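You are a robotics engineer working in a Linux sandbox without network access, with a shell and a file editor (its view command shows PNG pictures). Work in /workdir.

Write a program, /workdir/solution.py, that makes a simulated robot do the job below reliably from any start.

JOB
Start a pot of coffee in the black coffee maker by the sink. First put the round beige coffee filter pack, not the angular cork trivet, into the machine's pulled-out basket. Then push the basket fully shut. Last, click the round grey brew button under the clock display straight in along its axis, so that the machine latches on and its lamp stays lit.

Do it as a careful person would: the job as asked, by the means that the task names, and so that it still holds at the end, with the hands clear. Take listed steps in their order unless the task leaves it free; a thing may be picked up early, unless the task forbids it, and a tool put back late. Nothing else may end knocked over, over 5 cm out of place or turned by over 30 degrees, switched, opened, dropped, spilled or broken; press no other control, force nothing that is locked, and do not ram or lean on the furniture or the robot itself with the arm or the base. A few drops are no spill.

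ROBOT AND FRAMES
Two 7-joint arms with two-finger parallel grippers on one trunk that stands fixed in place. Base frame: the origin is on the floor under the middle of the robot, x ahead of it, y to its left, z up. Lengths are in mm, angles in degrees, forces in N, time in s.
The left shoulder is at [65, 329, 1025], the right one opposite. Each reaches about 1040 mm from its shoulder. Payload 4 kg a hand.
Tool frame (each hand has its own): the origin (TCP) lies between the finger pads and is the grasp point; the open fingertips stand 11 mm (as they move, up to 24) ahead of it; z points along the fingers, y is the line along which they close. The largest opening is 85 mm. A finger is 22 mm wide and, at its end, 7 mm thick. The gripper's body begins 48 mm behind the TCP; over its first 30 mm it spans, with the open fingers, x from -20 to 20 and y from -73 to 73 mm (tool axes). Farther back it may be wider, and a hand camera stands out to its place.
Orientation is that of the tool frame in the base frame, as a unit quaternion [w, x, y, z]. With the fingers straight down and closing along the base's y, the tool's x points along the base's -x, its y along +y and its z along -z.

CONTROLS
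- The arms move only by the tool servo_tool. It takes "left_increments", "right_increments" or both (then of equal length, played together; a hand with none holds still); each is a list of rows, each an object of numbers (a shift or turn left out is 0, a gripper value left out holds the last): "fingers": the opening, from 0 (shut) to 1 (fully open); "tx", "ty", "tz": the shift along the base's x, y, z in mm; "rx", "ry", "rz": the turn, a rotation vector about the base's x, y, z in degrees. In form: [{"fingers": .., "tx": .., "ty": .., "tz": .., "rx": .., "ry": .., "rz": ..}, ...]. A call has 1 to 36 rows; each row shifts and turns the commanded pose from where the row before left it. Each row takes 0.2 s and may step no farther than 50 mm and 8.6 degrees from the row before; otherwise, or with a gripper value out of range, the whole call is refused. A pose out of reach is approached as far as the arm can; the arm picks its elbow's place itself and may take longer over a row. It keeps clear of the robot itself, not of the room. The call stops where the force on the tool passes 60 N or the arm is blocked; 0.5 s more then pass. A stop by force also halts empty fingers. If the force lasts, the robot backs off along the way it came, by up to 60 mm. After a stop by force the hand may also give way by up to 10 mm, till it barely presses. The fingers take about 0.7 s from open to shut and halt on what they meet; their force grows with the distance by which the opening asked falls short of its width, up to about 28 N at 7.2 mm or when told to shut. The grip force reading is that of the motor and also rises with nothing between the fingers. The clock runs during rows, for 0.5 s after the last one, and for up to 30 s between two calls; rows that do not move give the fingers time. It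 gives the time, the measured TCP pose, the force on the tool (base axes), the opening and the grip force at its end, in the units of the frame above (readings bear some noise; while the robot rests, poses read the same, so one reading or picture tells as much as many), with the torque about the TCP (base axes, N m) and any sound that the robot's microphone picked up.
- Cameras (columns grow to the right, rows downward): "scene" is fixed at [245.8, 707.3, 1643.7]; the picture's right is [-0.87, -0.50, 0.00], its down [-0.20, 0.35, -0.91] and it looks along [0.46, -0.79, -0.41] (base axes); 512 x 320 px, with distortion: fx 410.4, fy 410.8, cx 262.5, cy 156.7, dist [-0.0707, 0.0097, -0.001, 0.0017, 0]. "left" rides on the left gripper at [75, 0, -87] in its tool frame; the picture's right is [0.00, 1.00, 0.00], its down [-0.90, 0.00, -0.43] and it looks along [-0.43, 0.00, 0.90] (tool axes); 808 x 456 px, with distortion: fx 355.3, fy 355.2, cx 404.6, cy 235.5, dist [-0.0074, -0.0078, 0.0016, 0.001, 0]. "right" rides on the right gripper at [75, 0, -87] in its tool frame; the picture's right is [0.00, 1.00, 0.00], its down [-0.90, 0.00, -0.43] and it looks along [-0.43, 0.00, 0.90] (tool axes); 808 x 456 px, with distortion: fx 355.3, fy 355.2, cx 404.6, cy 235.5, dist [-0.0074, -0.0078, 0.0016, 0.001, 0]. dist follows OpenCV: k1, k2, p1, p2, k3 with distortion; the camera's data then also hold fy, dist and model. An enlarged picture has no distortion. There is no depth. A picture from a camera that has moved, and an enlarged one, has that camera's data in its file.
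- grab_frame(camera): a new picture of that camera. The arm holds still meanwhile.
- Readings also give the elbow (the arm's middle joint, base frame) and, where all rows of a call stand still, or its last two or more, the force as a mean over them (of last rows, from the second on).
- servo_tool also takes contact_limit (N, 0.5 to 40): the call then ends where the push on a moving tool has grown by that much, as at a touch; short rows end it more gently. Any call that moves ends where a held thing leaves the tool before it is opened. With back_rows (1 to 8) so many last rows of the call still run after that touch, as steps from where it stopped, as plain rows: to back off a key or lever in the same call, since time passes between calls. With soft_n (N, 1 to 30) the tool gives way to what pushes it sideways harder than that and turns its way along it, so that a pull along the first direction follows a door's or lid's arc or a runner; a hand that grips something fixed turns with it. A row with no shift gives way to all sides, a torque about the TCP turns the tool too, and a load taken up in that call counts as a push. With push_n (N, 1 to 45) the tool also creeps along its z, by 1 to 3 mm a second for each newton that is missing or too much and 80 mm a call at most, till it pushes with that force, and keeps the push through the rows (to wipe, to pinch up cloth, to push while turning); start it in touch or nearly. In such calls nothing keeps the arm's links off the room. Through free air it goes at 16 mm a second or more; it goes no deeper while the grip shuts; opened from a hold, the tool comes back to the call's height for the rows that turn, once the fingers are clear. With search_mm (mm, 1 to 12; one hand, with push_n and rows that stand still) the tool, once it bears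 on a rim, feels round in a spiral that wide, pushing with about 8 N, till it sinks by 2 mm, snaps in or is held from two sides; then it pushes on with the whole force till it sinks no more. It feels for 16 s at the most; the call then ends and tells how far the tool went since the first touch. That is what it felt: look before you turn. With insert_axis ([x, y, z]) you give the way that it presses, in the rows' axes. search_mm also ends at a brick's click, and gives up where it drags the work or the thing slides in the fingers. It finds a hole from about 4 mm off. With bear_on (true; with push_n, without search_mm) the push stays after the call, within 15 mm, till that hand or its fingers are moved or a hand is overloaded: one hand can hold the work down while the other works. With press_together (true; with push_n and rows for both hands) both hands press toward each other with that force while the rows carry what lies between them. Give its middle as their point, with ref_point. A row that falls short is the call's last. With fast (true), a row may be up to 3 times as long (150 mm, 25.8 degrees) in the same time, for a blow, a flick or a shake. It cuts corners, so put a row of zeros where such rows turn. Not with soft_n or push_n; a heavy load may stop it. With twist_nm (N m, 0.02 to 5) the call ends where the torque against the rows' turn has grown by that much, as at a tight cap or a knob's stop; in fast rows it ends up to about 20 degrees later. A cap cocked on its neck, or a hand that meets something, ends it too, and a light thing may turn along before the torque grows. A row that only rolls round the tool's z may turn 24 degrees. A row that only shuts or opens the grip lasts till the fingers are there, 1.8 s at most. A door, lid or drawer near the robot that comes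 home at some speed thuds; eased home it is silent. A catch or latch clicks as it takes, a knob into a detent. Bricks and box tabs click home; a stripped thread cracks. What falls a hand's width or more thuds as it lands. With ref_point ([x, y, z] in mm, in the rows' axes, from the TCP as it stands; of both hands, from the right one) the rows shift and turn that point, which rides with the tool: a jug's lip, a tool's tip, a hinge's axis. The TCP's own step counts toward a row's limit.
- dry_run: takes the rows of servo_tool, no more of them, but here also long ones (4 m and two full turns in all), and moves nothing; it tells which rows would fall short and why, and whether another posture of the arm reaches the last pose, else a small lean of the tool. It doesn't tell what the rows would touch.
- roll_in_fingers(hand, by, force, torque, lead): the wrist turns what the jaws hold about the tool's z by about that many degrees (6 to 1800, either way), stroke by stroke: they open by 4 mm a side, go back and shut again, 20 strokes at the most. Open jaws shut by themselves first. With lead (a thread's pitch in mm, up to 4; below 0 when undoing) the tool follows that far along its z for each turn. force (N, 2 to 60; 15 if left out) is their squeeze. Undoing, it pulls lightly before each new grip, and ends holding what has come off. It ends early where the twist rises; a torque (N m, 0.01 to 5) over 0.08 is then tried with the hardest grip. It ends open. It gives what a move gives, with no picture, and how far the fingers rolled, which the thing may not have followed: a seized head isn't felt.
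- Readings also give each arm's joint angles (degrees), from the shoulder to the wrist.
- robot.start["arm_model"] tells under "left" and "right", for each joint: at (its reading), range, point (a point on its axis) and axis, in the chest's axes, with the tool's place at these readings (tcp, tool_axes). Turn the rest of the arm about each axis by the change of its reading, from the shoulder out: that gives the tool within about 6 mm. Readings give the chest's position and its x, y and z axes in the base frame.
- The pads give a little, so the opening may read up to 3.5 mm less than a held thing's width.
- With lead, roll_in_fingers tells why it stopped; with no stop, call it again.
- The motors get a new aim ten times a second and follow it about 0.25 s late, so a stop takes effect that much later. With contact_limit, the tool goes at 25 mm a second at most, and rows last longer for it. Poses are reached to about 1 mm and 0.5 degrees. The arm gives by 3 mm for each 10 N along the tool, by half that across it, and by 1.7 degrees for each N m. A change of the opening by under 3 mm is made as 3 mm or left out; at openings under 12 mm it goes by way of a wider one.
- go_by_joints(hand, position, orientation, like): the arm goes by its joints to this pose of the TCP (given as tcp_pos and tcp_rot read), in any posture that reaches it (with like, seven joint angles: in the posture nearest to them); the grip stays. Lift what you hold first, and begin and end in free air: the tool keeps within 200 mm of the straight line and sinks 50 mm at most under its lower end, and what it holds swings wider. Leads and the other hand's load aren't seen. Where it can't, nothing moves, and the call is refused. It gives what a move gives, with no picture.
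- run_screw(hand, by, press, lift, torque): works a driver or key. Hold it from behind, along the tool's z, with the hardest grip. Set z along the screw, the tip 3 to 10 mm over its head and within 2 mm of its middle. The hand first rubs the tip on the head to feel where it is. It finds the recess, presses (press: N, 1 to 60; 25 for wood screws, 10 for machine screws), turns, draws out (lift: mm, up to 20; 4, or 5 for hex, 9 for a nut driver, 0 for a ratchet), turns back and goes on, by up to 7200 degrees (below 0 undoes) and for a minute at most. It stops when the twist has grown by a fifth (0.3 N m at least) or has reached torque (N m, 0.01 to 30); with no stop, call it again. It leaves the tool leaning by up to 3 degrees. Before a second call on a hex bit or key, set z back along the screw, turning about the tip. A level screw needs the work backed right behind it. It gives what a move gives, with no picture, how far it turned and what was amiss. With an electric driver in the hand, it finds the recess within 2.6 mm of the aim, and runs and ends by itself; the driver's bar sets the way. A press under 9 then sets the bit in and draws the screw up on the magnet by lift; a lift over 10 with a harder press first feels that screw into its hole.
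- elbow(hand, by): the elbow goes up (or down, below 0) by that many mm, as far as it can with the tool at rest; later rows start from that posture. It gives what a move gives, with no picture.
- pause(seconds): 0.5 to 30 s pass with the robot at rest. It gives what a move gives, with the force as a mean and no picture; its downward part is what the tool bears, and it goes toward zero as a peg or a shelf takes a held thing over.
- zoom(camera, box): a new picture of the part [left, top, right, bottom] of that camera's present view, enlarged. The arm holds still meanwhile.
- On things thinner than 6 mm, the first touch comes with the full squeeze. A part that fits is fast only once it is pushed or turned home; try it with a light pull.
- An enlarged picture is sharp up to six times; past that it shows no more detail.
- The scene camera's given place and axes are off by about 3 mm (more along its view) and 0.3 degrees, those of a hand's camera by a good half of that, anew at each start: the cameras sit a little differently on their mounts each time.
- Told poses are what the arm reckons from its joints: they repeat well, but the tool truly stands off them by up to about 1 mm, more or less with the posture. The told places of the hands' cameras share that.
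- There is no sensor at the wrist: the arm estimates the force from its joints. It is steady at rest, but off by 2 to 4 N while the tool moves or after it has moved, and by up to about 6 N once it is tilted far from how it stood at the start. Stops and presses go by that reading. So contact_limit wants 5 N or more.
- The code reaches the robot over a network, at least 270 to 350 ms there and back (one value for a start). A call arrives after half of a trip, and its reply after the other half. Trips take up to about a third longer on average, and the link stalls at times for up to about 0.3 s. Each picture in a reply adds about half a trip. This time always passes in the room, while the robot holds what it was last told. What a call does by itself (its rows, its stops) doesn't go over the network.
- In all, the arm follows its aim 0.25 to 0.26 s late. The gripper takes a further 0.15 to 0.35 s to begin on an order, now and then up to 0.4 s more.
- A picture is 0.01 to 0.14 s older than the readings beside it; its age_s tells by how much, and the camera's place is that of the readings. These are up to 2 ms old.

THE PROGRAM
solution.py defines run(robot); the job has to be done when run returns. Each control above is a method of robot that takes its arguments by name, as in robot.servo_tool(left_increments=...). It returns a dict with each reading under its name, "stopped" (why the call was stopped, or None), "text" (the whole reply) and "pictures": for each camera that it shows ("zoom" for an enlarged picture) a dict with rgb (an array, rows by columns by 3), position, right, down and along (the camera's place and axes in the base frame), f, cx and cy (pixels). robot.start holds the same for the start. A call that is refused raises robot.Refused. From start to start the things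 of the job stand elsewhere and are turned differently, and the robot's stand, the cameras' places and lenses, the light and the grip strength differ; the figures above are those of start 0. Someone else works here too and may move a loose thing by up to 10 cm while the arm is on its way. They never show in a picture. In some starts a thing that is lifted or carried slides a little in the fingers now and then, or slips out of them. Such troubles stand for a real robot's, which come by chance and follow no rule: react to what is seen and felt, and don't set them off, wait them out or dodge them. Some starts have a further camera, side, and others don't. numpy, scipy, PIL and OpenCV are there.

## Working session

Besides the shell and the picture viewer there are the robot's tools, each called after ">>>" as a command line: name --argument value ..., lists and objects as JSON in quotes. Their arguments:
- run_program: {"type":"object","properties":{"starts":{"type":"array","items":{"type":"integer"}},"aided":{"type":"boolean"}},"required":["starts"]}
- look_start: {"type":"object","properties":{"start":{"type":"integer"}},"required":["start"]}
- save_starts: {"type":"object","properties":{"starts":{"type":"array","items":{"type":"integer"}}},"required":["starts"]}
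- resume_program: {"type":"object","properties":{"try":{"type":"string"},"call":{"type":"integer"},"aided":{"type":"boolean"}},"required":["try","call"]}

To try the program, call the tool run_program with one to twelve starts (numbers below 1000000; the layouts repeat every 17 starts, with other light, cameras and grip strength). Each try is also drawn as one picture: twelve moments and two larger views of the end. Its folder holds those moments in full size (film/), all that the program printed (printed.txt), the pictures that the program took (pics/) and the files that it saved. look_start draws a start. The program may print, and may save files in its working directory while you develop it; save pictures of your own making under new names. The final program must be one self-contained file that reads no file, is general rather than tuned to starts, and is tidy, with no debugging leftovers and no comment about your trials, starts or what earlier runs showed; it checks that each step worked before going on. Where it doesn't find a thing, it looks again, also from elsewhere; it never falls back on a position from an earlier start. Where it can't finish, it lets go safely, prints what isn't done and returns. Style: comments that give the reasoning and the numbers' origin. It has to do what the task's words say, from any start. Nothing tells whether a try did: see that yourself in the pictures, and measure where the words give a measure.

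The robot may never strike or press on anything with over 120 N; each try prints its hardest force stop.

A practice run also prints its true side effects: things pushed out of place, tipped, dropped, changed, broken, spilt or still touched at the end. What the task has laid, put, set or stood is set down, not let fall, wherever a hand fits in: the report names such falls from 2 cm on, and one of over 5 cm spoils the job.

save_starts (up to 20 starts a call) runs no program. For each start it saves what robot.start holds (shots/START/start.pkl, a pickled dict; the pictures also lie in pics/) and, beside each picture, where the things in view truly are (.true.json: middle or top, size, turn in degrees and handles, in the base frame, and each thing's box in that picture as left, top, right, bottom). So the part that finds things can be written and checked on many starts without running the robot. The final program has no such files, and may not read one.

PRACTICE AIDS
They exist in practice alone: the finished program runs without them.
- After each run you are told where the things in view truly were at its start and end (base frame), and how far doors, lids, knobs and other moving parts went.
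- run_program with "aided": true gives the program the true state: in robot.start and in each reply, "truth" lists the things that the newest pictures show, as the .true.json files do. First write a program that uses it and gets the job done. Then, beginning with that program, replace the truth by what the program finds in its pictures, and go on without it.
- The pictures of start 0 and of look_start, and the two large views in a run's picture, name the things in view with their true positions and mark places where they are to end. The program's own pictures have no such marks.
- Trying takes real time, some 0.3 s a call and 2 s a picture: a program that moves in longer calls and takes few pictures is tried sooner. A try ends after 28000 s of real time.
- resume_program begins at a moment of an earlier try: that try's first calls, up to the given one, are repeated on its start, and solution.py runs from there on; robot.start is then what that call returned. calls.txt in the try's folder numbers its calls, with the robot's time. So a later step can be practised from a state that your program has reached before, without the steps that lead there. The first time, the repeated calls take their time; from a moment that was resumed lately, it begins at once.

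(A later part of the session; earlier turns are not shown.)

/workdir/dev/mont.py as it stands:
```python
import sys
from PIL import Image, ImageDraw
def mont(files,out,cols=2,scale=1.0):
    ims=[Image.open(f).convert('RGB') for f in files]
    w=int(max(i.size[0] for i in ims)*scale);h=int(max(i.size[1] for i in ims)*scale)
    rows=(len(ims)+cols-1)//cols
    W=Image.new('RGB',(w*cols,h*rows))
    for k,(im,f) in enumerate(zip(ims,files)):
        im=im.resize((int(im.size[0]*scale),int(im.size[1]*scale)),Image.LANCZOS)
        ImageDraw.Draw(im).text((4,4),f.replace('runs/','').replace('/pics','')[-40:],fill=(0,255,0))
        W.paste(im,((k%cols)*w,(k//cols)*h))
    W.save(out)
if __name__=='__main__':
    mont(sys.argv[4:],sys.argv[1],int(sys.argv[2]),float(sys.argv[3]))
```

>>> run_program --starts '[2056,5100,5101,5102,5103,5104,5105,5106,5107,5108,5109,5110]' --aided false

```text
start 2056: the program ran to its end; ended at 266 s after 126 calls; force stops 0; side effects: none; picture: runs/025_start2056/film.png
truly, at the start (base frame, mm): coffee filter pack middle [762.0, -148.0, 930.0], turned 74.0 degrees; inside of the coffee filter basket top [834.0, -102.0, 1124.0], turned -123.0 degrees; coffee filter basket middle [829.0, -109.0, 1131.0], slid to 140.0 (shut 0.0, open 140.0); tap spout middle [708.0, -589.0, 1002.0], turned to 0.0 degrees (shut 0.0, open 80.0); toilet door middle [573.0, 651.0, 896.0], turned to 0.0 degrees (shut 0.0, open 100.0); hot tap middle [797.0, -631.0, 969.0], turned to 0.0 degrees (shut 0.0, open 120.0)
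truly, at the end (base frame, mm): coffee filter pack middle [915.0, 14.0, 1133.0], turned 78.0 degrees; coffee filter basket middle [906.0, 9.0, 1131.0], slid to 0.0 (shut 0.0, open 140.0); brew button middle [832.0, 66.0, 1169.0], slid to -0.0 (shut 0.0, open 3.0); cork trivet middle [966.0, -232.0, 926.0], turned -110.0 degrees; coffee maker lid middle [907.0, 15.0, 1243.0], turned to 0.0 degrees (shut 0.0, open 130.0); coffee maker middle [938.0, -3.0, 1078.0], turned -123.0 degrees; coffee carafe middle [902.0, 42.0, 1029.0], turned -73.0 degrees; tap spout middle [708.0, -589.0, 1002.0], turned to 0.0 degrees (shut 0.0, open 80.0); hot tap middle [797.0, -631.0, 969.0], turned to 0.0 degrees (shut 0.0, open 120.0)
truly, parts that move: coffee filter basket slides from 0 (shut) to 140 (open) mm: 140 at the start, -0 to 140 on the way, 0 at the end; tap spout turns from 0 (shut) to 80 (open) degrees: 0 at the start, 0 to 0 on the way, 0 at the end; toilet door turns from 0 (shut) to 100 (open) degrees: 0 at the start, 0 to 0 on the way, 0 at the end; hot tap turns from 0 (shut) to 120 (open) degrees: 0 at the start, 0 to 0 on the way, 0 at the end; coffee maker lid turns from 0 (shut) to 130 (open) degrees: 0 at the start, 0 to 0 on the way, 0 at the end; brew button slides from 0 (shut) to 3 (open) mm: -0 at the start, -0 to 2 on the way, -0 at the end; top sink drawer slides from 0 (shut) to 352 (open) mm: 0 at the start, 0 to 0 on the way, 0 at the end
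Trying again: the pack is not held squarely.
Trying again: the pack is no longer where it was.
Trying again: the hand is too flat for the basket and has to take the pack anew.
The pack is in the basket, the basket is shut and the lamp is lit.

start 5100: the program ran to its end; ended at 133 s after 58 calls; force stops 0; side effects: none; picture: runs/025_start5100/film.png
truly, at the start (base frame, mm): coffee filter pack middle [687.0, -102.0, 931.0], turned 130.0 degrees; coffee filter basket middle [829.0, -109.0, 1131.0], slid to 140.0 (shut 0.0, open 140.0); tap spout middle [708.0, -589.0, 1002.0], turned to 0.0 degrees (shut 0.0, open 80.0); toilet door middle [573.0, 651.0, 896.0], turned to 0.0 degrees (shut 0.0, open 100.0); hot tap middle [797.0, -631.0, 969.0], turned to 0.0 degrees (shut 0.0, open 120.0)
truly, at the end (base frame, mm): coffee filter pack middle [911.0, 15.0, 1133.0], turned 124.0 degrees; coffee filter basket middle [906.0, 9.0, 1131.0], slid to 0.0 (shut 0.0, open 140.0); brew button middle [832.0, 66.0, 1169.0], slid to -0.0 (shut 0.0, open 3.0); cork trivet middle [966.0, -232.0, 926.0], turned -110.0 degrees; coffee maker lid middle [907.0, 15.0, 1243.0], turned to 0.0 degrees (shut 0.0, open 130.0); coffee maker middle [938.0, -3.0, 1078.0], turned -123.0 degrees; coffee carafe middle [902.0, 42.0, 1029.0], turned -73.0 degrees; tap spout middle [708.0, -589.0, 1002.0], turned to 0.0 degrees (shut 0.0, open 80.0); hot tap middle [797.0, -631.0, 969.0], turned to 0.0 degrees (shut 0.0, open 120.0)
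truly, parts that move: coffee filter basket slides from 0 (shut) to 140 (open) mm: 140 at the start, -0 to 140 on the way, 0 at the end; tap spout turns from 0 (shut) to 80 (open) degrees: 0 at the start, 0 to 0 on the way, 0 at the end; toilet door turns from 0 (shut) to 100 (open) degrees: 0 at the start, 0 to 0 on the way, 0 at the end; hot tap turns from 0 (shut) to 120 (open) degrees: 0 at the start, 0 to 0 on the way, 0 at the end; coffee maker lid turns from 0 (shut) to 130 (open) degrees: 0 at the start, 0 to 0 on the way, 0 at the end; brew button slides from 0 (shut) to 3 (open) mm: -0 at the start, -0 to 2.3 on the way, -0 at the end; top sink drawer slides from 0 (shut) to 352 (open) mm: 0 at the start, 0 to 0 on the way, 0 at the end
The pack is in the basket, the basket is shut and the lamp is lit.

start 5101: the program ran to its end; ended at 150 s after 62 calls; force stops 0; side effects: none; picture: runs/025_start5101/film.png
truly, at the start (base frame, mm): coffee filter pack middle [712.0, -41.0, 931.0], turned -140.0 degrees; coffee filter basket middle [829.0, -109.0, 1131.0], slid to 140.0 (shut 0.0, open 140.0); brew button middle [832.0, 66.0, 1169.0], slid to -0.0 (shut 0.0, open 3.0); tap spout middle [708.0, -589.0, 1002.0], turned to 0.0 degrees (shut 0.0, open 80.0); toilet door middle [573.0, 651.0, 896.0], turned to 0.0 degrees (shut 0.0, open 100.0)
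truly, at the end (base frame, mm): coffee filter pack middle [911.0, 12.0, 1133.0], turned -138.0 degrees; coffee filter basket middle [906.0, 9.0, 1131.0], slid to 0.0 (shut 0.0, open 140.0); brew button middle [832.0, 66.0, 1169.0], slid to -0.0 (shut 0.0, open 3.0); cork trivet middle [966.0, -232.0, 926.0], turned -110.0 degrees; coffee maker lid middle [908.0, 15.0, 1243.0], turned to 0.0 degrees (shut 0.0, open 130.0); coffee maker middle [938.0, -3.0, 1078.0], turned -123.0 degrees; coffee carafe middle [902.0, 42.0, 1029.0], turned -73.0 degrees; tap spout middle [708.0, -589.0, 1002.0], turned to 0.0 degrees (shut 0.0, open 80.0); hot tap middle [797.0, -631.0, 969.0], turned to 0.0 degrees (shut 0.0, open 120.0)
truly, parts that move: coffee filter basket slides from 0 (shut) to 140 (open) mm: 140 at the start, -0 to 140 on the way, 0 at the end; brew button slides from 0 (shut) to 3 (open) mm: -0 at the start, -0 to 1.9 on the way, -0 at the end; tap spout turns from 0 (shut) to 80 (open) degrees: 0 at the start, 0 to 0 on the way, 0 at the end; toilet door turns from 0 (shut) to 100 (open) degrees: 0 at the start, 0 to 0 on the way, 0 at the end; coffee maker lid turns from 0 (shut) to 130 (open) degrees: 0 at the start, 0 to 0 on the way, 0 at the end; top sink drawer slides from 0 (shut) to 352 (open) mm: 0 at the start, 0 to 0 on the way, 0 at the end; hot tap turns from 0 (shut) to 120 (open) degrees: 0 at the start, 0 to 0 on the way, 0 at the end
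The pack is in the basket, the basket is shut and the lamp is lit.

start 5102: the program ran to its end; ended at 134 s after 58 calls; force stops 0; side effects: none; picture: runs/025_start5102/film.png
truly, at the start (base frame, mm): coffee filter pack middle [763.0, -175.0, 930.0], turned 136.0 degrees; coffee filter basket middle [829.0, -109.0, 1131.0], slid to 140.0 (shut 0.0, open 140.0); brew button middle [832.0, 66.0, 1169.0], slid to -0.0 (shut 0.0, open 3.0); tap spout middle [708.0, -589.0, 1002.0], turned to 0.0 degrees (shut 0.0, open 80.0); toilet door middle [573.0, 651.0, 896.0], turned to 0.0 degrees (shut 0.0, open 100.0)
truly, at the end (base frame, mm): coffee filter pack middle [908.0, 18.0, 1133.0], turned 135.0 degrees; coffee filter basket middle [906.0, 9.0, 1131.0], slid to 0.0 (shut 0.0, open 140.0); brew button middle [832.0, 66.0, 1169.0], slid to -0.0 (shut 0.0, open 3.0); cork trivet middle [966.0, -232.0, 926.0], turned -110.0 degrees; coffee maker lid middle [907.0, 15.0, 1243.0], turned to 0.0 degrees (shut 0.0, open 130.0); coffee maker middle [938.0, -3.0, 1078.0], turned -123.0 degrees; coffee carafe middle [902.0, 42.0, 1029.0], turned -73.0 degrees; tap spout middle [708.0, -589.0, 1002.0], turned to 0.0 degrees (shut 0.0, open 80.0); hot tap middle [797.0, -631.0, 969.0], turned to 0.0 degrees (shut 0.0, open 120.0)
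truly, parts that move: coffee filter basket slides from 0 (shut) to 140 (open) mm: 140 at the start, -0 to 140 on the way, 0 at the end; brew button slides from 0 (shut) to 3 (open) mm: -0 at the start, -0 to 2.4 on the way, -0 at the end; tap spout turns from 0 (shut) to 80 (open) degrees: 0 at the start, 0 to 0 on the way, 0 at the end; toilet door turns from 0 (shut) to 100 (open) degrees: 0 at the start, 0 to 0 on the way, 0 at the end; coffee maker lid turns from 0 (shut) to 130 (open) degrees: 0 at the start, 0 to 0 on the way, 0 at the end; top sink drawer slides from 0 (shut) to 352 (open) mm: 0 at the start, 0 to 0 on the way, 0 at the end; hot tap turns from 0 (shut) to 120 (open) degrees: 0 at the start, 0 to 0 on the way, 0 at the end
The pack is in the basket, the basket is shut and the lamp is lit.

start 5103: the program ran to its end; ended at 143 s after 62 calls; force stops 0; side effects: none; picture: runs/025_start5103/film.png
truly, at the start (base frame, mm): coffee filter pack middle [647.0, -176.0, 933.0], turned -133.0 degrees; inside of the coffee filter basket top [834.0, -173.0, 1124.0], turned -123.0 degrees; coffee filter basket middle [829.0, -179.0, 1131.0], slid to 140.0 (shut 0.0, open 140.0); brew button middle [832.0, -5.0, 1169.0], slid to -0.0 (shut 0.0, open 3.0); toilet door middle [573.0, 580.0, 896.0], turned to 0.0 degrees (shut 0.0, open 100.0); tap spout middle [708.0, -660.0, 1002.0], turned to 0.0 degrees (shut 0.0, open 80.0)
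truly, at the end (base frame, mm): coffee filter pack middle [910.0, -55.0, 1133.0], turned -136.0 degrees; coffee filter basket middle [906.0, -62.0, 1131.0], slid to 0.0 (shut 0.0, open 140.0); brew button middle [832.0, -5.0, 1169.0], slid to -0.0 (shut 0.0, open 3.0); coffee maker lid middle [908.0, -56.0, 1243.0], turned to 0.0 degrees (shut 0.0, open 130.0); cork trivet middle [966.0, -302.0, 926.0], turned -110.0 degrees; coffee maker middle [938.0, -74.0, 1078.0], turned -123.0 degrees; coffee carafe middle [902.0, -29.0, 1029.0], turned -73.0 degrees; tap spout middle [708.0, -660.0, 1002.0], turned to 0.0 degrees (shut 0.0, open 80.0); hot tap middle [797.0, -702.0, 969.0], turned to 0.0 degrees (shut 0.0, open 120.0)
truly, parts that move: coffee filter basket slides from 0 (shut) to 140 (open) mm: 140 at the start, -0 to 140 on the way, 0 at the end; brew button slides from 0 (shut) to 3 (open) mm: -0 at the start, -0 to 2.3 on the way, -0 at the end; toilet door turns from 0 (shut) to 100 (open) degrees: 0 at the start, 0 to 0 on the way, 0 at the end; tap spout turns from 0 (shut) to 80 (open) degrees: 0 at the start, 0 to 0 on the way, 0 at the end; coffee maker lid turns from 0 (shut) to 130 (open) degrees: 0 at the start, 0 to 0 on the way, 0 at the end; top sink drawer slides from 0 (shut) to 352 (open) mm: 0 at the start, 0 to 0 on the way, 0 at the end; hot tap turns from 0 (shut) to 120 (open) degrees: 0 at the start, 0 to 0 on the way, 0 at the end
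The pack is in the basket, the basket is shut and the lamp is lit.

start 5104: the program ran to its end; ended at 198 s after 94 calls; force stops 0; side effects: none; picture: runs/025_start5104/film.png
truly, at the start (base frame, mm): coffee filter pack middle [694.0, -95.0, 930.0], turned 125.0 degrees; inside of the coffee filter basket top [834.0, -102.0, 1124.0], turned -123.0 degrees; coffee filter basket middle [829.0, -109.0, 1131.0], slid to 140.0 (shut 0.0, open 140.0); tap spout middle [708.0, -589.0, 1002.0], turned to 0.0 degrees (shut 0.0, open 80.0); toilet door middle [573.0, 651.0, 896.0], turned to 0.0 degrees (shut 0.0, open 100.0)
truly, at the end (base frame, mm): coffee filter pack middle [911.0, 15.0, 1133.0], turned 126.0 degrees; coffee filter basket middle [906.0, 9.0, 1131.0], slid to 0.0 (shut 0.0, open 140.0); brew button middle [832.0, 66.0, 1169.0], slid to -0.0 (shut 0.0, open 3.0); cork trivet middle [966.0, -232.0, 926.0], turned -110.0 degrees; coffee maker lid middle [907.0, 15.0, 1243.0], turned to 0.0 degrees (shut 0.0, open 130.0); coffee maker middle [938.0, -3.0, 1078.0], turned -123.0 degrees; coffee carafe middle [902.0, 42.0, 1029.0], turned -73.0 degrees; tap spout middle [708.0, -589.0, 1002.0], turned to 0.0 degrees (shut 0.0, open 80.0); hot tap middle [797.0, -631.0, 969.0], turned to 0.0 degrees (shut 0.0, open 120.0)
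truly, parts that move: coffee filter basket slides from 0 (shut) to 140 (open) mm: 140 at the start, -0 to 140 on the way, 0 at the end; tap spout turns from 0 (shut) to 80 (open) degrees: 0 at the start, 0 to 0 on the way, 0 at the end; toilet door turns from 0 (shut) to 100 (open) degrees: 0 at the start, 0 to 0 on the way, 0 at the end; coffee maker lid turns from 0 (shut) to 130 (open) degrees: 0 at the start, 0 to 0 on the way, 0 at the end; brew button slides from 0 (shut) to 3 (open) mm: -0 at the start, -0 to 2.1 on the way, -0 at the end; hot tap turns from 0 (shut) to 120 (open) degrees: 0 at the start, 0 to 0 on the way, 0 at the end; top sink drawer slides from 0 (shut) to 352 (open) mm: 0 at the start, 0 to 0 on the way, 0 at the end
Trying again: the pack is no longer where it was.
Trying again: the hand is too flat for the basket and has to take the pack anew.
The pack is in the basket, the basket is shut and the lamp is lit.

start 5105: the program ran to its end; ended at 137 s after 58 calls; force stops 0; side effects: none; picture: runs/025_start5105/film.png
truly, at the start (base frame, mm): coffee filter pack middle [757.0, -229.0, 930.0], turned 24.0 degrees; inside of the coffee filter basket top [798.0, -138.0, 1124.0], turned -123.0 degrees; coffee filter basket middle [794.0, -144.0, 1131.0], slid to 140.0 (shut 0.0, open 140.0); brew button middle [797.0, 30.0, 1169.0], slid to -0.0 (shut 0.0, open 3.0); toilet door middle [537.0, 615.0, 896.0], turned to 0.0 degrees (shut 0.0, open 100.0)
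truly, at the end (base frame, mm): coffee filter pack middle [877.0, -19.0, 1133.0], turned 26.0 degrees; coffee filter basket middle [870.0, -27.0, 1131.0], slid to 0.0 (shut 0.0, open 140.0); brew button middle [797.0, 30.0, 1169.0], slid to -0.0 (shut 0.0, open 3.0); cork trivet middle [931.0, -267.0, 926.0], turned -110.0 degrees; coffee maker lid middle [872.0, -21.0, 1243.0], turned to 0.0 degrees (shut 0.0, open 130.0); coffee maker middle [903.0, -38.0, 1078.0], turned -123.0 degrees; coffee carafe middle [866.0, 6.0, 1029.0], turned -73.0 degrees; tap spout middle [673.0, -624.0, 1002.0], turned to 0.0 degrees (shut 0.0, open 80.0); hot tap middle [762.0, -667.0, 969.0], turned to 0.0 degrees (shut 0.0, open 120.0)
truly, parts that move: coffee filter basket slides from 0 (shut) to 140 (open) mm: 140 at the start, -0 to 140 on the way, 0 at the end; brew button slides from 0 (shut) to 3 (open) mm: -0 at the start, -0 to 2.3 on the way, -0 at the end; toilet door turns from 0 (shut) to 100 (open) degrees: 0 at the start, 0 to 0 on the way, 0 at the end; coffee maker lid turns from 0 (shut) to 130 (open) degrees: 0 at the start, 0 to 0 on the way, 0 at the end; tap spout turns from 0 (shut) to 80 (open) degrees: 0 at the start, 0 to 0 on the way, 0 at the end; top sink drawer slides from 0 (shut) to 352 (open) mm: 0 at the start, 0 to 0 on the way, 0 at the end; hot tap turns from 0 (shut) to 120 (open) degrees: 0 at the start, 0 to 0 on the way, 0 at the end
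The pack is in the basket, the basket is shut and the lamp is lit.

start 5106: the program ran to its end; ended at 137 s after 58 calls; force stops 0; side effects: none; picture: runs/025_start5106/film.png
truly, at the start (base frame, mm): coffee filter pack middle [780.0, -145.0, 930.0], turned 24.0 degrees; inside of the coffee filter basket top [869.0, -138.0, 1124.0], turned -123.0 degrees; coffee filter basket middle [865.0, -144.0, 1131.0], slid to 140.0 (shut 0.0, open 140.0); brew button middle [868.0, 30.0, 1169.0], slid to -0.0 (shut 0.0, open 3.0); toilet door middle [608.0, 615.0, 896.0], turned to 0.0 degrees (shut 0.0, open 100.0)
truly, at the end (base frame, mm): coffee filter pack middle [948.0, -20.0, 1133.0], turned 23.0 degrees; coffee filter basket middle [941.0, -27.0, 1131.0], slid to 0.0 (shut 0.0, open 140.0); brew button middle [868.0, 30.0, 1169.0], slid to -0.0 (shut 0.0, open 3.0); cork trivet middle [1002.0, -267.0, 926.0], turned -110.0 degrees; coffee maker lid middle [943.0, -21.0, 1243.0], turned to 0.0 degrees (shut 0.0, open 130.0); coffee maker middle [973.0, -38.0, 1078.0], turned -123.0 degrees; coffee carafe middle [937.0, 6.0, 1029.0], turned -73.0 degrees; tap spout middle [744.0, -624.0, 1002.0], turned to 0.0 degrees (shut 0.0, open 80.0); hot tap middle [832.0, -667.0, 969.0], turned to 0.0 degrees (shut 0.0, open 120.0)
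truly, parts that move: coffee filter basket slides from 0 (shut) to 140 (open) mm: 140 at the start, -0 to 140 on the way, 0 at the end; brew button slides from 0 (shut) to 3 (open) mm: -0 at the start, -0 to 2.5 on the way, -0 at the end; toilet door turns from 0 (shut) to 100 (open) degrees: 0 at the start, 0 to 0 on the way, 0 at the end; coffee maker lid turns from 0 (shut) to 130 (open) degrees: 0 at the start, 0 to 0 on the way, 0 at the end; top sink drawer slides from 0 (shut) to 352 (open) mm: 0 at the start, 0 to 0 on the way, 0 at the end; tap spout turns from 0 (shut) to 80 (open) degrees: 0 at the start, 0 to 0 on the way, 0 at the end; hot tap turns from 0 (shut) to 120 (open) degrees: 0 at the start, 0 to 0 on the way, 0 at the end
The pack is in the basket, the basket is shut and the lamp is lit.

start 5107: the program ran to its end; ended at 130 s after 56 calls; force stops 0; side effects: none; picture: runs/025_start5107/film.png
truly, at the start (base frame, mm): coffee filter pack middle [721.0, -120.0, 931.0], turned -123.0 degrees; coffee filter basket middle [865.0, -144.0, 1131.0], slid to 140.0 (shut 0.0, open 140.0); brew button middle [868.0, 30.0, 1169.0], slid to -0.0 (shut 0.0, open 3.0); tap spout middle [744.0, -624.0, 1002.0], turned to 0.0 degrees (shut 0.0, open 80.0); toilet door middle [608.0, 615.0, 896.0], turned to 0.0 degrees (shut 0.0, open 100.0)
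truly, at the end (base frame, mm): coffee filter pack middle [943.0, -20.0, 1133.0], turned -123.0 degrees; inside of the coffee filter basket top [945.0, -20.0, 1124.0], turned -123.0 degrees; coffee filter basket middle [941.0, -27.0, 1131.0], slid to 0.0 (shut 0.0, open 140.0); brew button middle [868.0, 30.0, 1169.0], slid to -0.0 (shut 0.0, open 3.0); cork trivet middle [1002.0, -267.0, 926.0], turned -110.0 degrees; coffee maker lid middle [943.0, -21.0, 1243.0], turned to 0.0 degrees (shut 0.0, open 130.0); coffee maker middle [973.0, -38.0, 1078.0], turned -123.0 degrees; coffee carafe middle [937.0, 6.0, 1029.0], turned -73.0 degrees; tap spout middle [744.0, -624.0, 1002.0], turned to 0.0 degrees (shut 0.0, open 80.0); hot tap middle [832.0, -667.0, 969.0], turned to 0.0 degrees (shut 0.0, open 120.0)
truly, parts that move: coffee filter basket slides from 0 (shut) to 140 (open) mm: 140 at the start, -0 to 140 on the way, 0 at the end; brew button slides from 0 (shut) to 3 (open) mm: -0 at the start, -0 to 2.6 on the way, -0 at the end; tap spout turns from 0 (shut) to 80 (open) degrees: 0 at the start, 0 to 0 on the way, 0 at the end; toilet door turns from 0 (shut) to 100 (open) degrees: 0 at the start, 0 to 0 on the way, 0 at the end; coffee maker lid turns from 0 (shut) to 130 (open) degrees: 0 at the start, 0 to 0 on the way, 0 at the end; top sink drawer slides from 0 (shut) to 352 (open) mm: 0 at the start, 0 to 0 on the way, 0 at the end; hot tap turns from 0 (shut) to 120 (open) degrees: 0 at the start, 0 to 0 on the way, 0 at the end
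The pack is in the basket, the basket is shut and the lamp is lit.

start 5108: the program ran to its end; ended at 136 s after 61 calls; force stops 0; side effects: none; picture: runs/025_start5108/film.png
truly, at the start (base frame, mm): coffee filter pack middle [740.0, -127.0, 930.0], turned 179.0 degrees; coffee filter basket middle [829.0, -109.0, 1131.0], slid to 140.0 (shut 0.0, open 140.0); tap spout middle [708.0, -589.0, 1002.0], turned to 0.0 degrees (shut 0.0, open 80.0); toilet door middle [573.0, 651.0, 896.0], turned to 0.0 degrees (shut 0.0, open 100.0); hot tap middle [797.0, -631.0, 969.0], turned to 0.0 degrees (shut 0.0, open 120.0)
truly, at the end (base frame, mm): coffee filter pack middle [906.0, 17.0, 1133.0], turned -176.0 degrees; coffee filter basket middle [906.0, 9.0, 1131.0], slid to 0.0 (shut 0.0, open 140.0); brew button middle [832.0, 66.0, 1169.0], slid to -0.0 (shut 0.0, open 3.0); cork trivet middle [966.0, -232.0, 926.0], turned -110.0 degrees; coffee maker lid middle [907.0, 15.0, 1243.0], turned to 0.0 degrees (shut 0.0, open 130.0); coffee maker middle [938.0, -3.0, 1078.0], turned -123.0 degrees; coffee carafe middle [902.0, 42.0, 1029.0], turned -73.0 degrees; tap spout middle [708.0, -589.0, 1002.0], turned to 0.0 degrees (shut 0.0, open 80.0); hot tap middle [797.0, -631.0, 969.0], turned to 0.0 degrees (shut 0.0, open 120.0)
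truly, parts that move: coffee filter basket slides from 0 (shut) to 140 (open) mm: 140 at the start, -0 to 140 on the way, 0 at the end; tap spout turns from 0 (shut) to 80 (open) degrees: 0 at the start, 0 to 0 on the way, 0 at the end; toilet door turns from 0 (shut) to 100 (open) degrees: 0 at the start, 0 to 0 on the way, 0 at the end; hot tap turns from 0 (shut) to 120 (open) degrees: 0 at the start, 0 to 0 on the way, 0 at the end; coffee maker lid turns from 0 (shut) to 130 (open) degrees: 0 at the start, 0 to 0 on the way, 0 at the end; brew button slides from 0 (shut) to 3 (open) mm: -0 at the start, -0 to 2.6 on the way, -0 at the end; top sink drawer slides from 0 (shut) to 352 (open) mm: 0 at the start, 0 to 0 on the way, 0 at the end
The pack is in the basket, the basket is shut and the lamp is lit.

start 5109: the program ran to its end; ended at 220 s after 102 calls; force stops 0; side effects: none; picture: runs/025_start5109/film.png
truly, at the start (base frame, mm): coffee filter pack middle [716.0, -128.0, 931.0], turned -44.0 degrees; coffee filter basket middle [829.0, -179.0, 1131.0], slid to 140.0 (shut 0.0, open 140.0); brew button middle [832.0, -5.0, 1169.0], slid to -0.0 (shut 0.0, open 3.0); toilet door middle [573.0, 580.0, 896.0], turned to 0.0 degrees (shut 0.0, open 100.0); tap spout middle [708.0, -660.0, 1002.0], turned to 0.0 degrees (shut 0.0, open 80.0)
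truly, at the end (base frame, mm): coffee filter pack middle [912.0, -56.0, 1133.0], turned -41.0 degrees; inside of the coffee filter basket top [910.0, -55.0, 1124.0], turned -123.0 degrees; coffee filter basket middle [906.0, -62.0, 1131.0], slid to 0.0 (shut 0.0, open 140.0); brew button middle [832.0, -5.0, 1169.0], slid to -0.0 (shut 0.0, open 3.0); cork trivet middle [966.0, -302.0, 926.0], turned -110.0 degrees; coffee maker lid middle [907.0, -56.0, 1243.0], turned to 0.0 degrees (shut 0.0, open 130.0); coffee maker middle [938.0, -74.0, 1078.0], turned -123.0 degrees; coffee carafe middle [902.0, -29.0, 1029.0], turned -73.0 degrees; tap spout middle [708.0, -660.0, 1002.0], turned to 0.0 degrees (shut 0.0, open 80.0); hot tap middle [797.0, -702.0, 969.0], turned to 0.0 degrees (shut 0.0, open 120.0)
truly, parts that move: coffee filter basket slides from 0 (shut) to 140 (open) mm: 140 at the start, -0 to 140 on the way, 0 at the end; brew button slides from 0 (shut) to 3 (open) mm: -0 at the start, -0 to 2.2 on the way, -0 at the end; toilet door turns from 0 (shut) to 100 (open) degrees: 0 at the start, 0 to 0 on the way, 0 at the end; tap spout turns from 0 (shut) to 80 (open) degrees: 0 at the start, 0 to 0 on the way, 0 at the end; coffee maker lid turns from 0 (shut) to 130 (open) degrees: 0 at the start, 0 to 0 on the way, 0 at the end; top sink drawer slides from 0 (shut) to 352 (open) mm: 0 at the start, 0 to 0 on the way, 0 at the end; hot tap turns from 0 (shut) to 120 (open) degrees: 0 at the start, 0 to 0 on the way, 0 at the end
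Trying again: the pack is no longer where it was.
Trying again: the hand is too flat for the basket and has to take the pack anew.
The pack is in the basket, the basket is shut and the lamp is lit.

start 5110: the program ran to its end; ended at 233 s after 103 calls; force stops 0; side effects: none; picture: runs/025_start5110/film.png
truly, at the start (base frame, mm): coffee filter pack middle [819.0, -198.0, 930.0], turned 59.0 degrees; inside of the coffee filter basket top [834.0, -102.0, 1124.0], turned -123.0 degrees; coffee filter basket middle [829.0, -109.0, 1131.0], slid to 140.0 (shut 0.0, open 140.0); brew button middle [832.0, 66.0, 1169.0], slid to -0.0 (shut 0.0, open 3.0); tap spout middle [708.0, -589.0, 1002.0], turned to 0.0 degrees (shut 0.0, open 80.0); toilet door middle [573.0, 651.0, 896.0], turned to 0.0 degrees (shut 0.0, open 100.0)
truly, at the end (base frame, mm): coffee filter pack middle [908.0, 16.0, 1133.0], turned 26.0 degrees; coffee filter basket middle [906.0, 9.0, 1131.0], slid to 0.0 (shut 0.0, open 140.0); brew button middle [832.0, 66.0, 1169.0], slid to -0.0 (shut 0.0, open 3.0); cork trivet middle [966.0, -232.0, 926.0], turned -110.0 degrees; coffee maker lid middle [907.0, 15.0, 1243.0], turned to 0.0 degrees (shut 0.0, open 130.0); coffee maker middle [938.0, -3.0, 1078.0], turned -123.0 degrees; coffee carafe middle [902.0, 42.0, 1029.0], turned -73.0 degrees; tap spout middle [708.0, -589.0, 1002.0], turned to 0.0 degrees (shut 0.0, open 80.0); hot tap middle [797.0, -631.0, 969.0], turned to 0.0 degrees (shut 0.0, open 120.0)
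truly, parts that move: coffee filter basket slides from 0 (shut) to 140 (open) mm: 140 at the start, -0 to 140 on the way, 0 at the end; brew button slides from 0 (shut) to 3 (open) mm: -0 at the start, -0 to 2.6 on the way, -0 at the end; tap spout turns from 0 (shut) to 80 (open) degrees: 0 at the start, 0 to 0 on the way, 0 at the end; toilet door turns from 0 (shut) to 100 (open) degrees: 0 at the start, 0 to 0 on the way, 0 at the end; coffee maker lid turns from 0 (shut) to 130 (open) degrees: 0 at the start, 0 to 0 on the way, 0 at the end; hot tap turns from 0 (shut) to 120 (open) degrees: 0 at the start, 0 to 0 on the way, 0 at the end; top sink drawer slides from 0 (shut) to 352 (open) mm: 0 at the start, 0 to 0 on the way, 0 at the end
Trying again: the pack is no longer where it was.
Trying again: the hand is too flat for the basket and has to take the pack anew.
The pack is in the basket, the basket is shut and the lamp is lit.
```

```bash
cd /workdir && cmp solution.py runs/025_start5100/solution.py; python dev/mont.py dev/lamps025.png 4 0.5 $(for d in runs/025_*; do ls $d/pics/*_left.png | tail -1; done); ls runs/025_start2056/pics | grep png | tr '\n' ' '; python dev/mont.py dev/slip2056.png 3 0.6 $(ls runs/025_start2056/pics/*_right.png | sed -n 4,12p); for f in $(ls runs/025_start2056/pics/*_right.json | sed -n 4,12p); do echo $f $(cut -c1-40 $f); done
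```

```text
000_left.png 000_right.png 000_scene.png 004_left.png 006_left.png 009_left.png 011_left.png 017_right.png 020_right.png 022_right.png 025_right.png 043_left.png 049_right.png 052_right.png 057_left.png 063_right.png 066_right.png 068_right.png 071_right.png 082_right.png 092_left.png 099_right.png 101_right.png 104_right.png 106_right.png 119_right.png 123_right.png 132_right.png 145_left.png 154_left.png 156_left.png runs/025_start2056/pics/022_right.json {"position": [727.3, -149.8, 1053.5], "r
runs/025_start2056/pics/025_right.json {"position": [758.9, -146.6, 1052.6], "r
runs/025_start2056/pics/049_right.json {"position": [511.9, -143.4, 1213.2], "r
runs/025_start2056/pics/052_right.json {"position": [688.6, -138.0, 1073.4], "r
runs/025_start2056/pics/063_right.json {"position": [511.3, -144.1, 1212.7], "r
runs/025_start2056/pics/066_right.json {"position": [762.9, -201.2, 1071.5], "r
runs/025_start2056/pics/068_right.json {"position": [803.7, -188.8, 1051.9], "r
runs/025_start2056/pics/071_right.json {"position": [833.8, -178.7, 1052.0], "r
runs/025_start2056/pics/082_right.json {"position": [833.6, -177.9, 1076.1], "r
```

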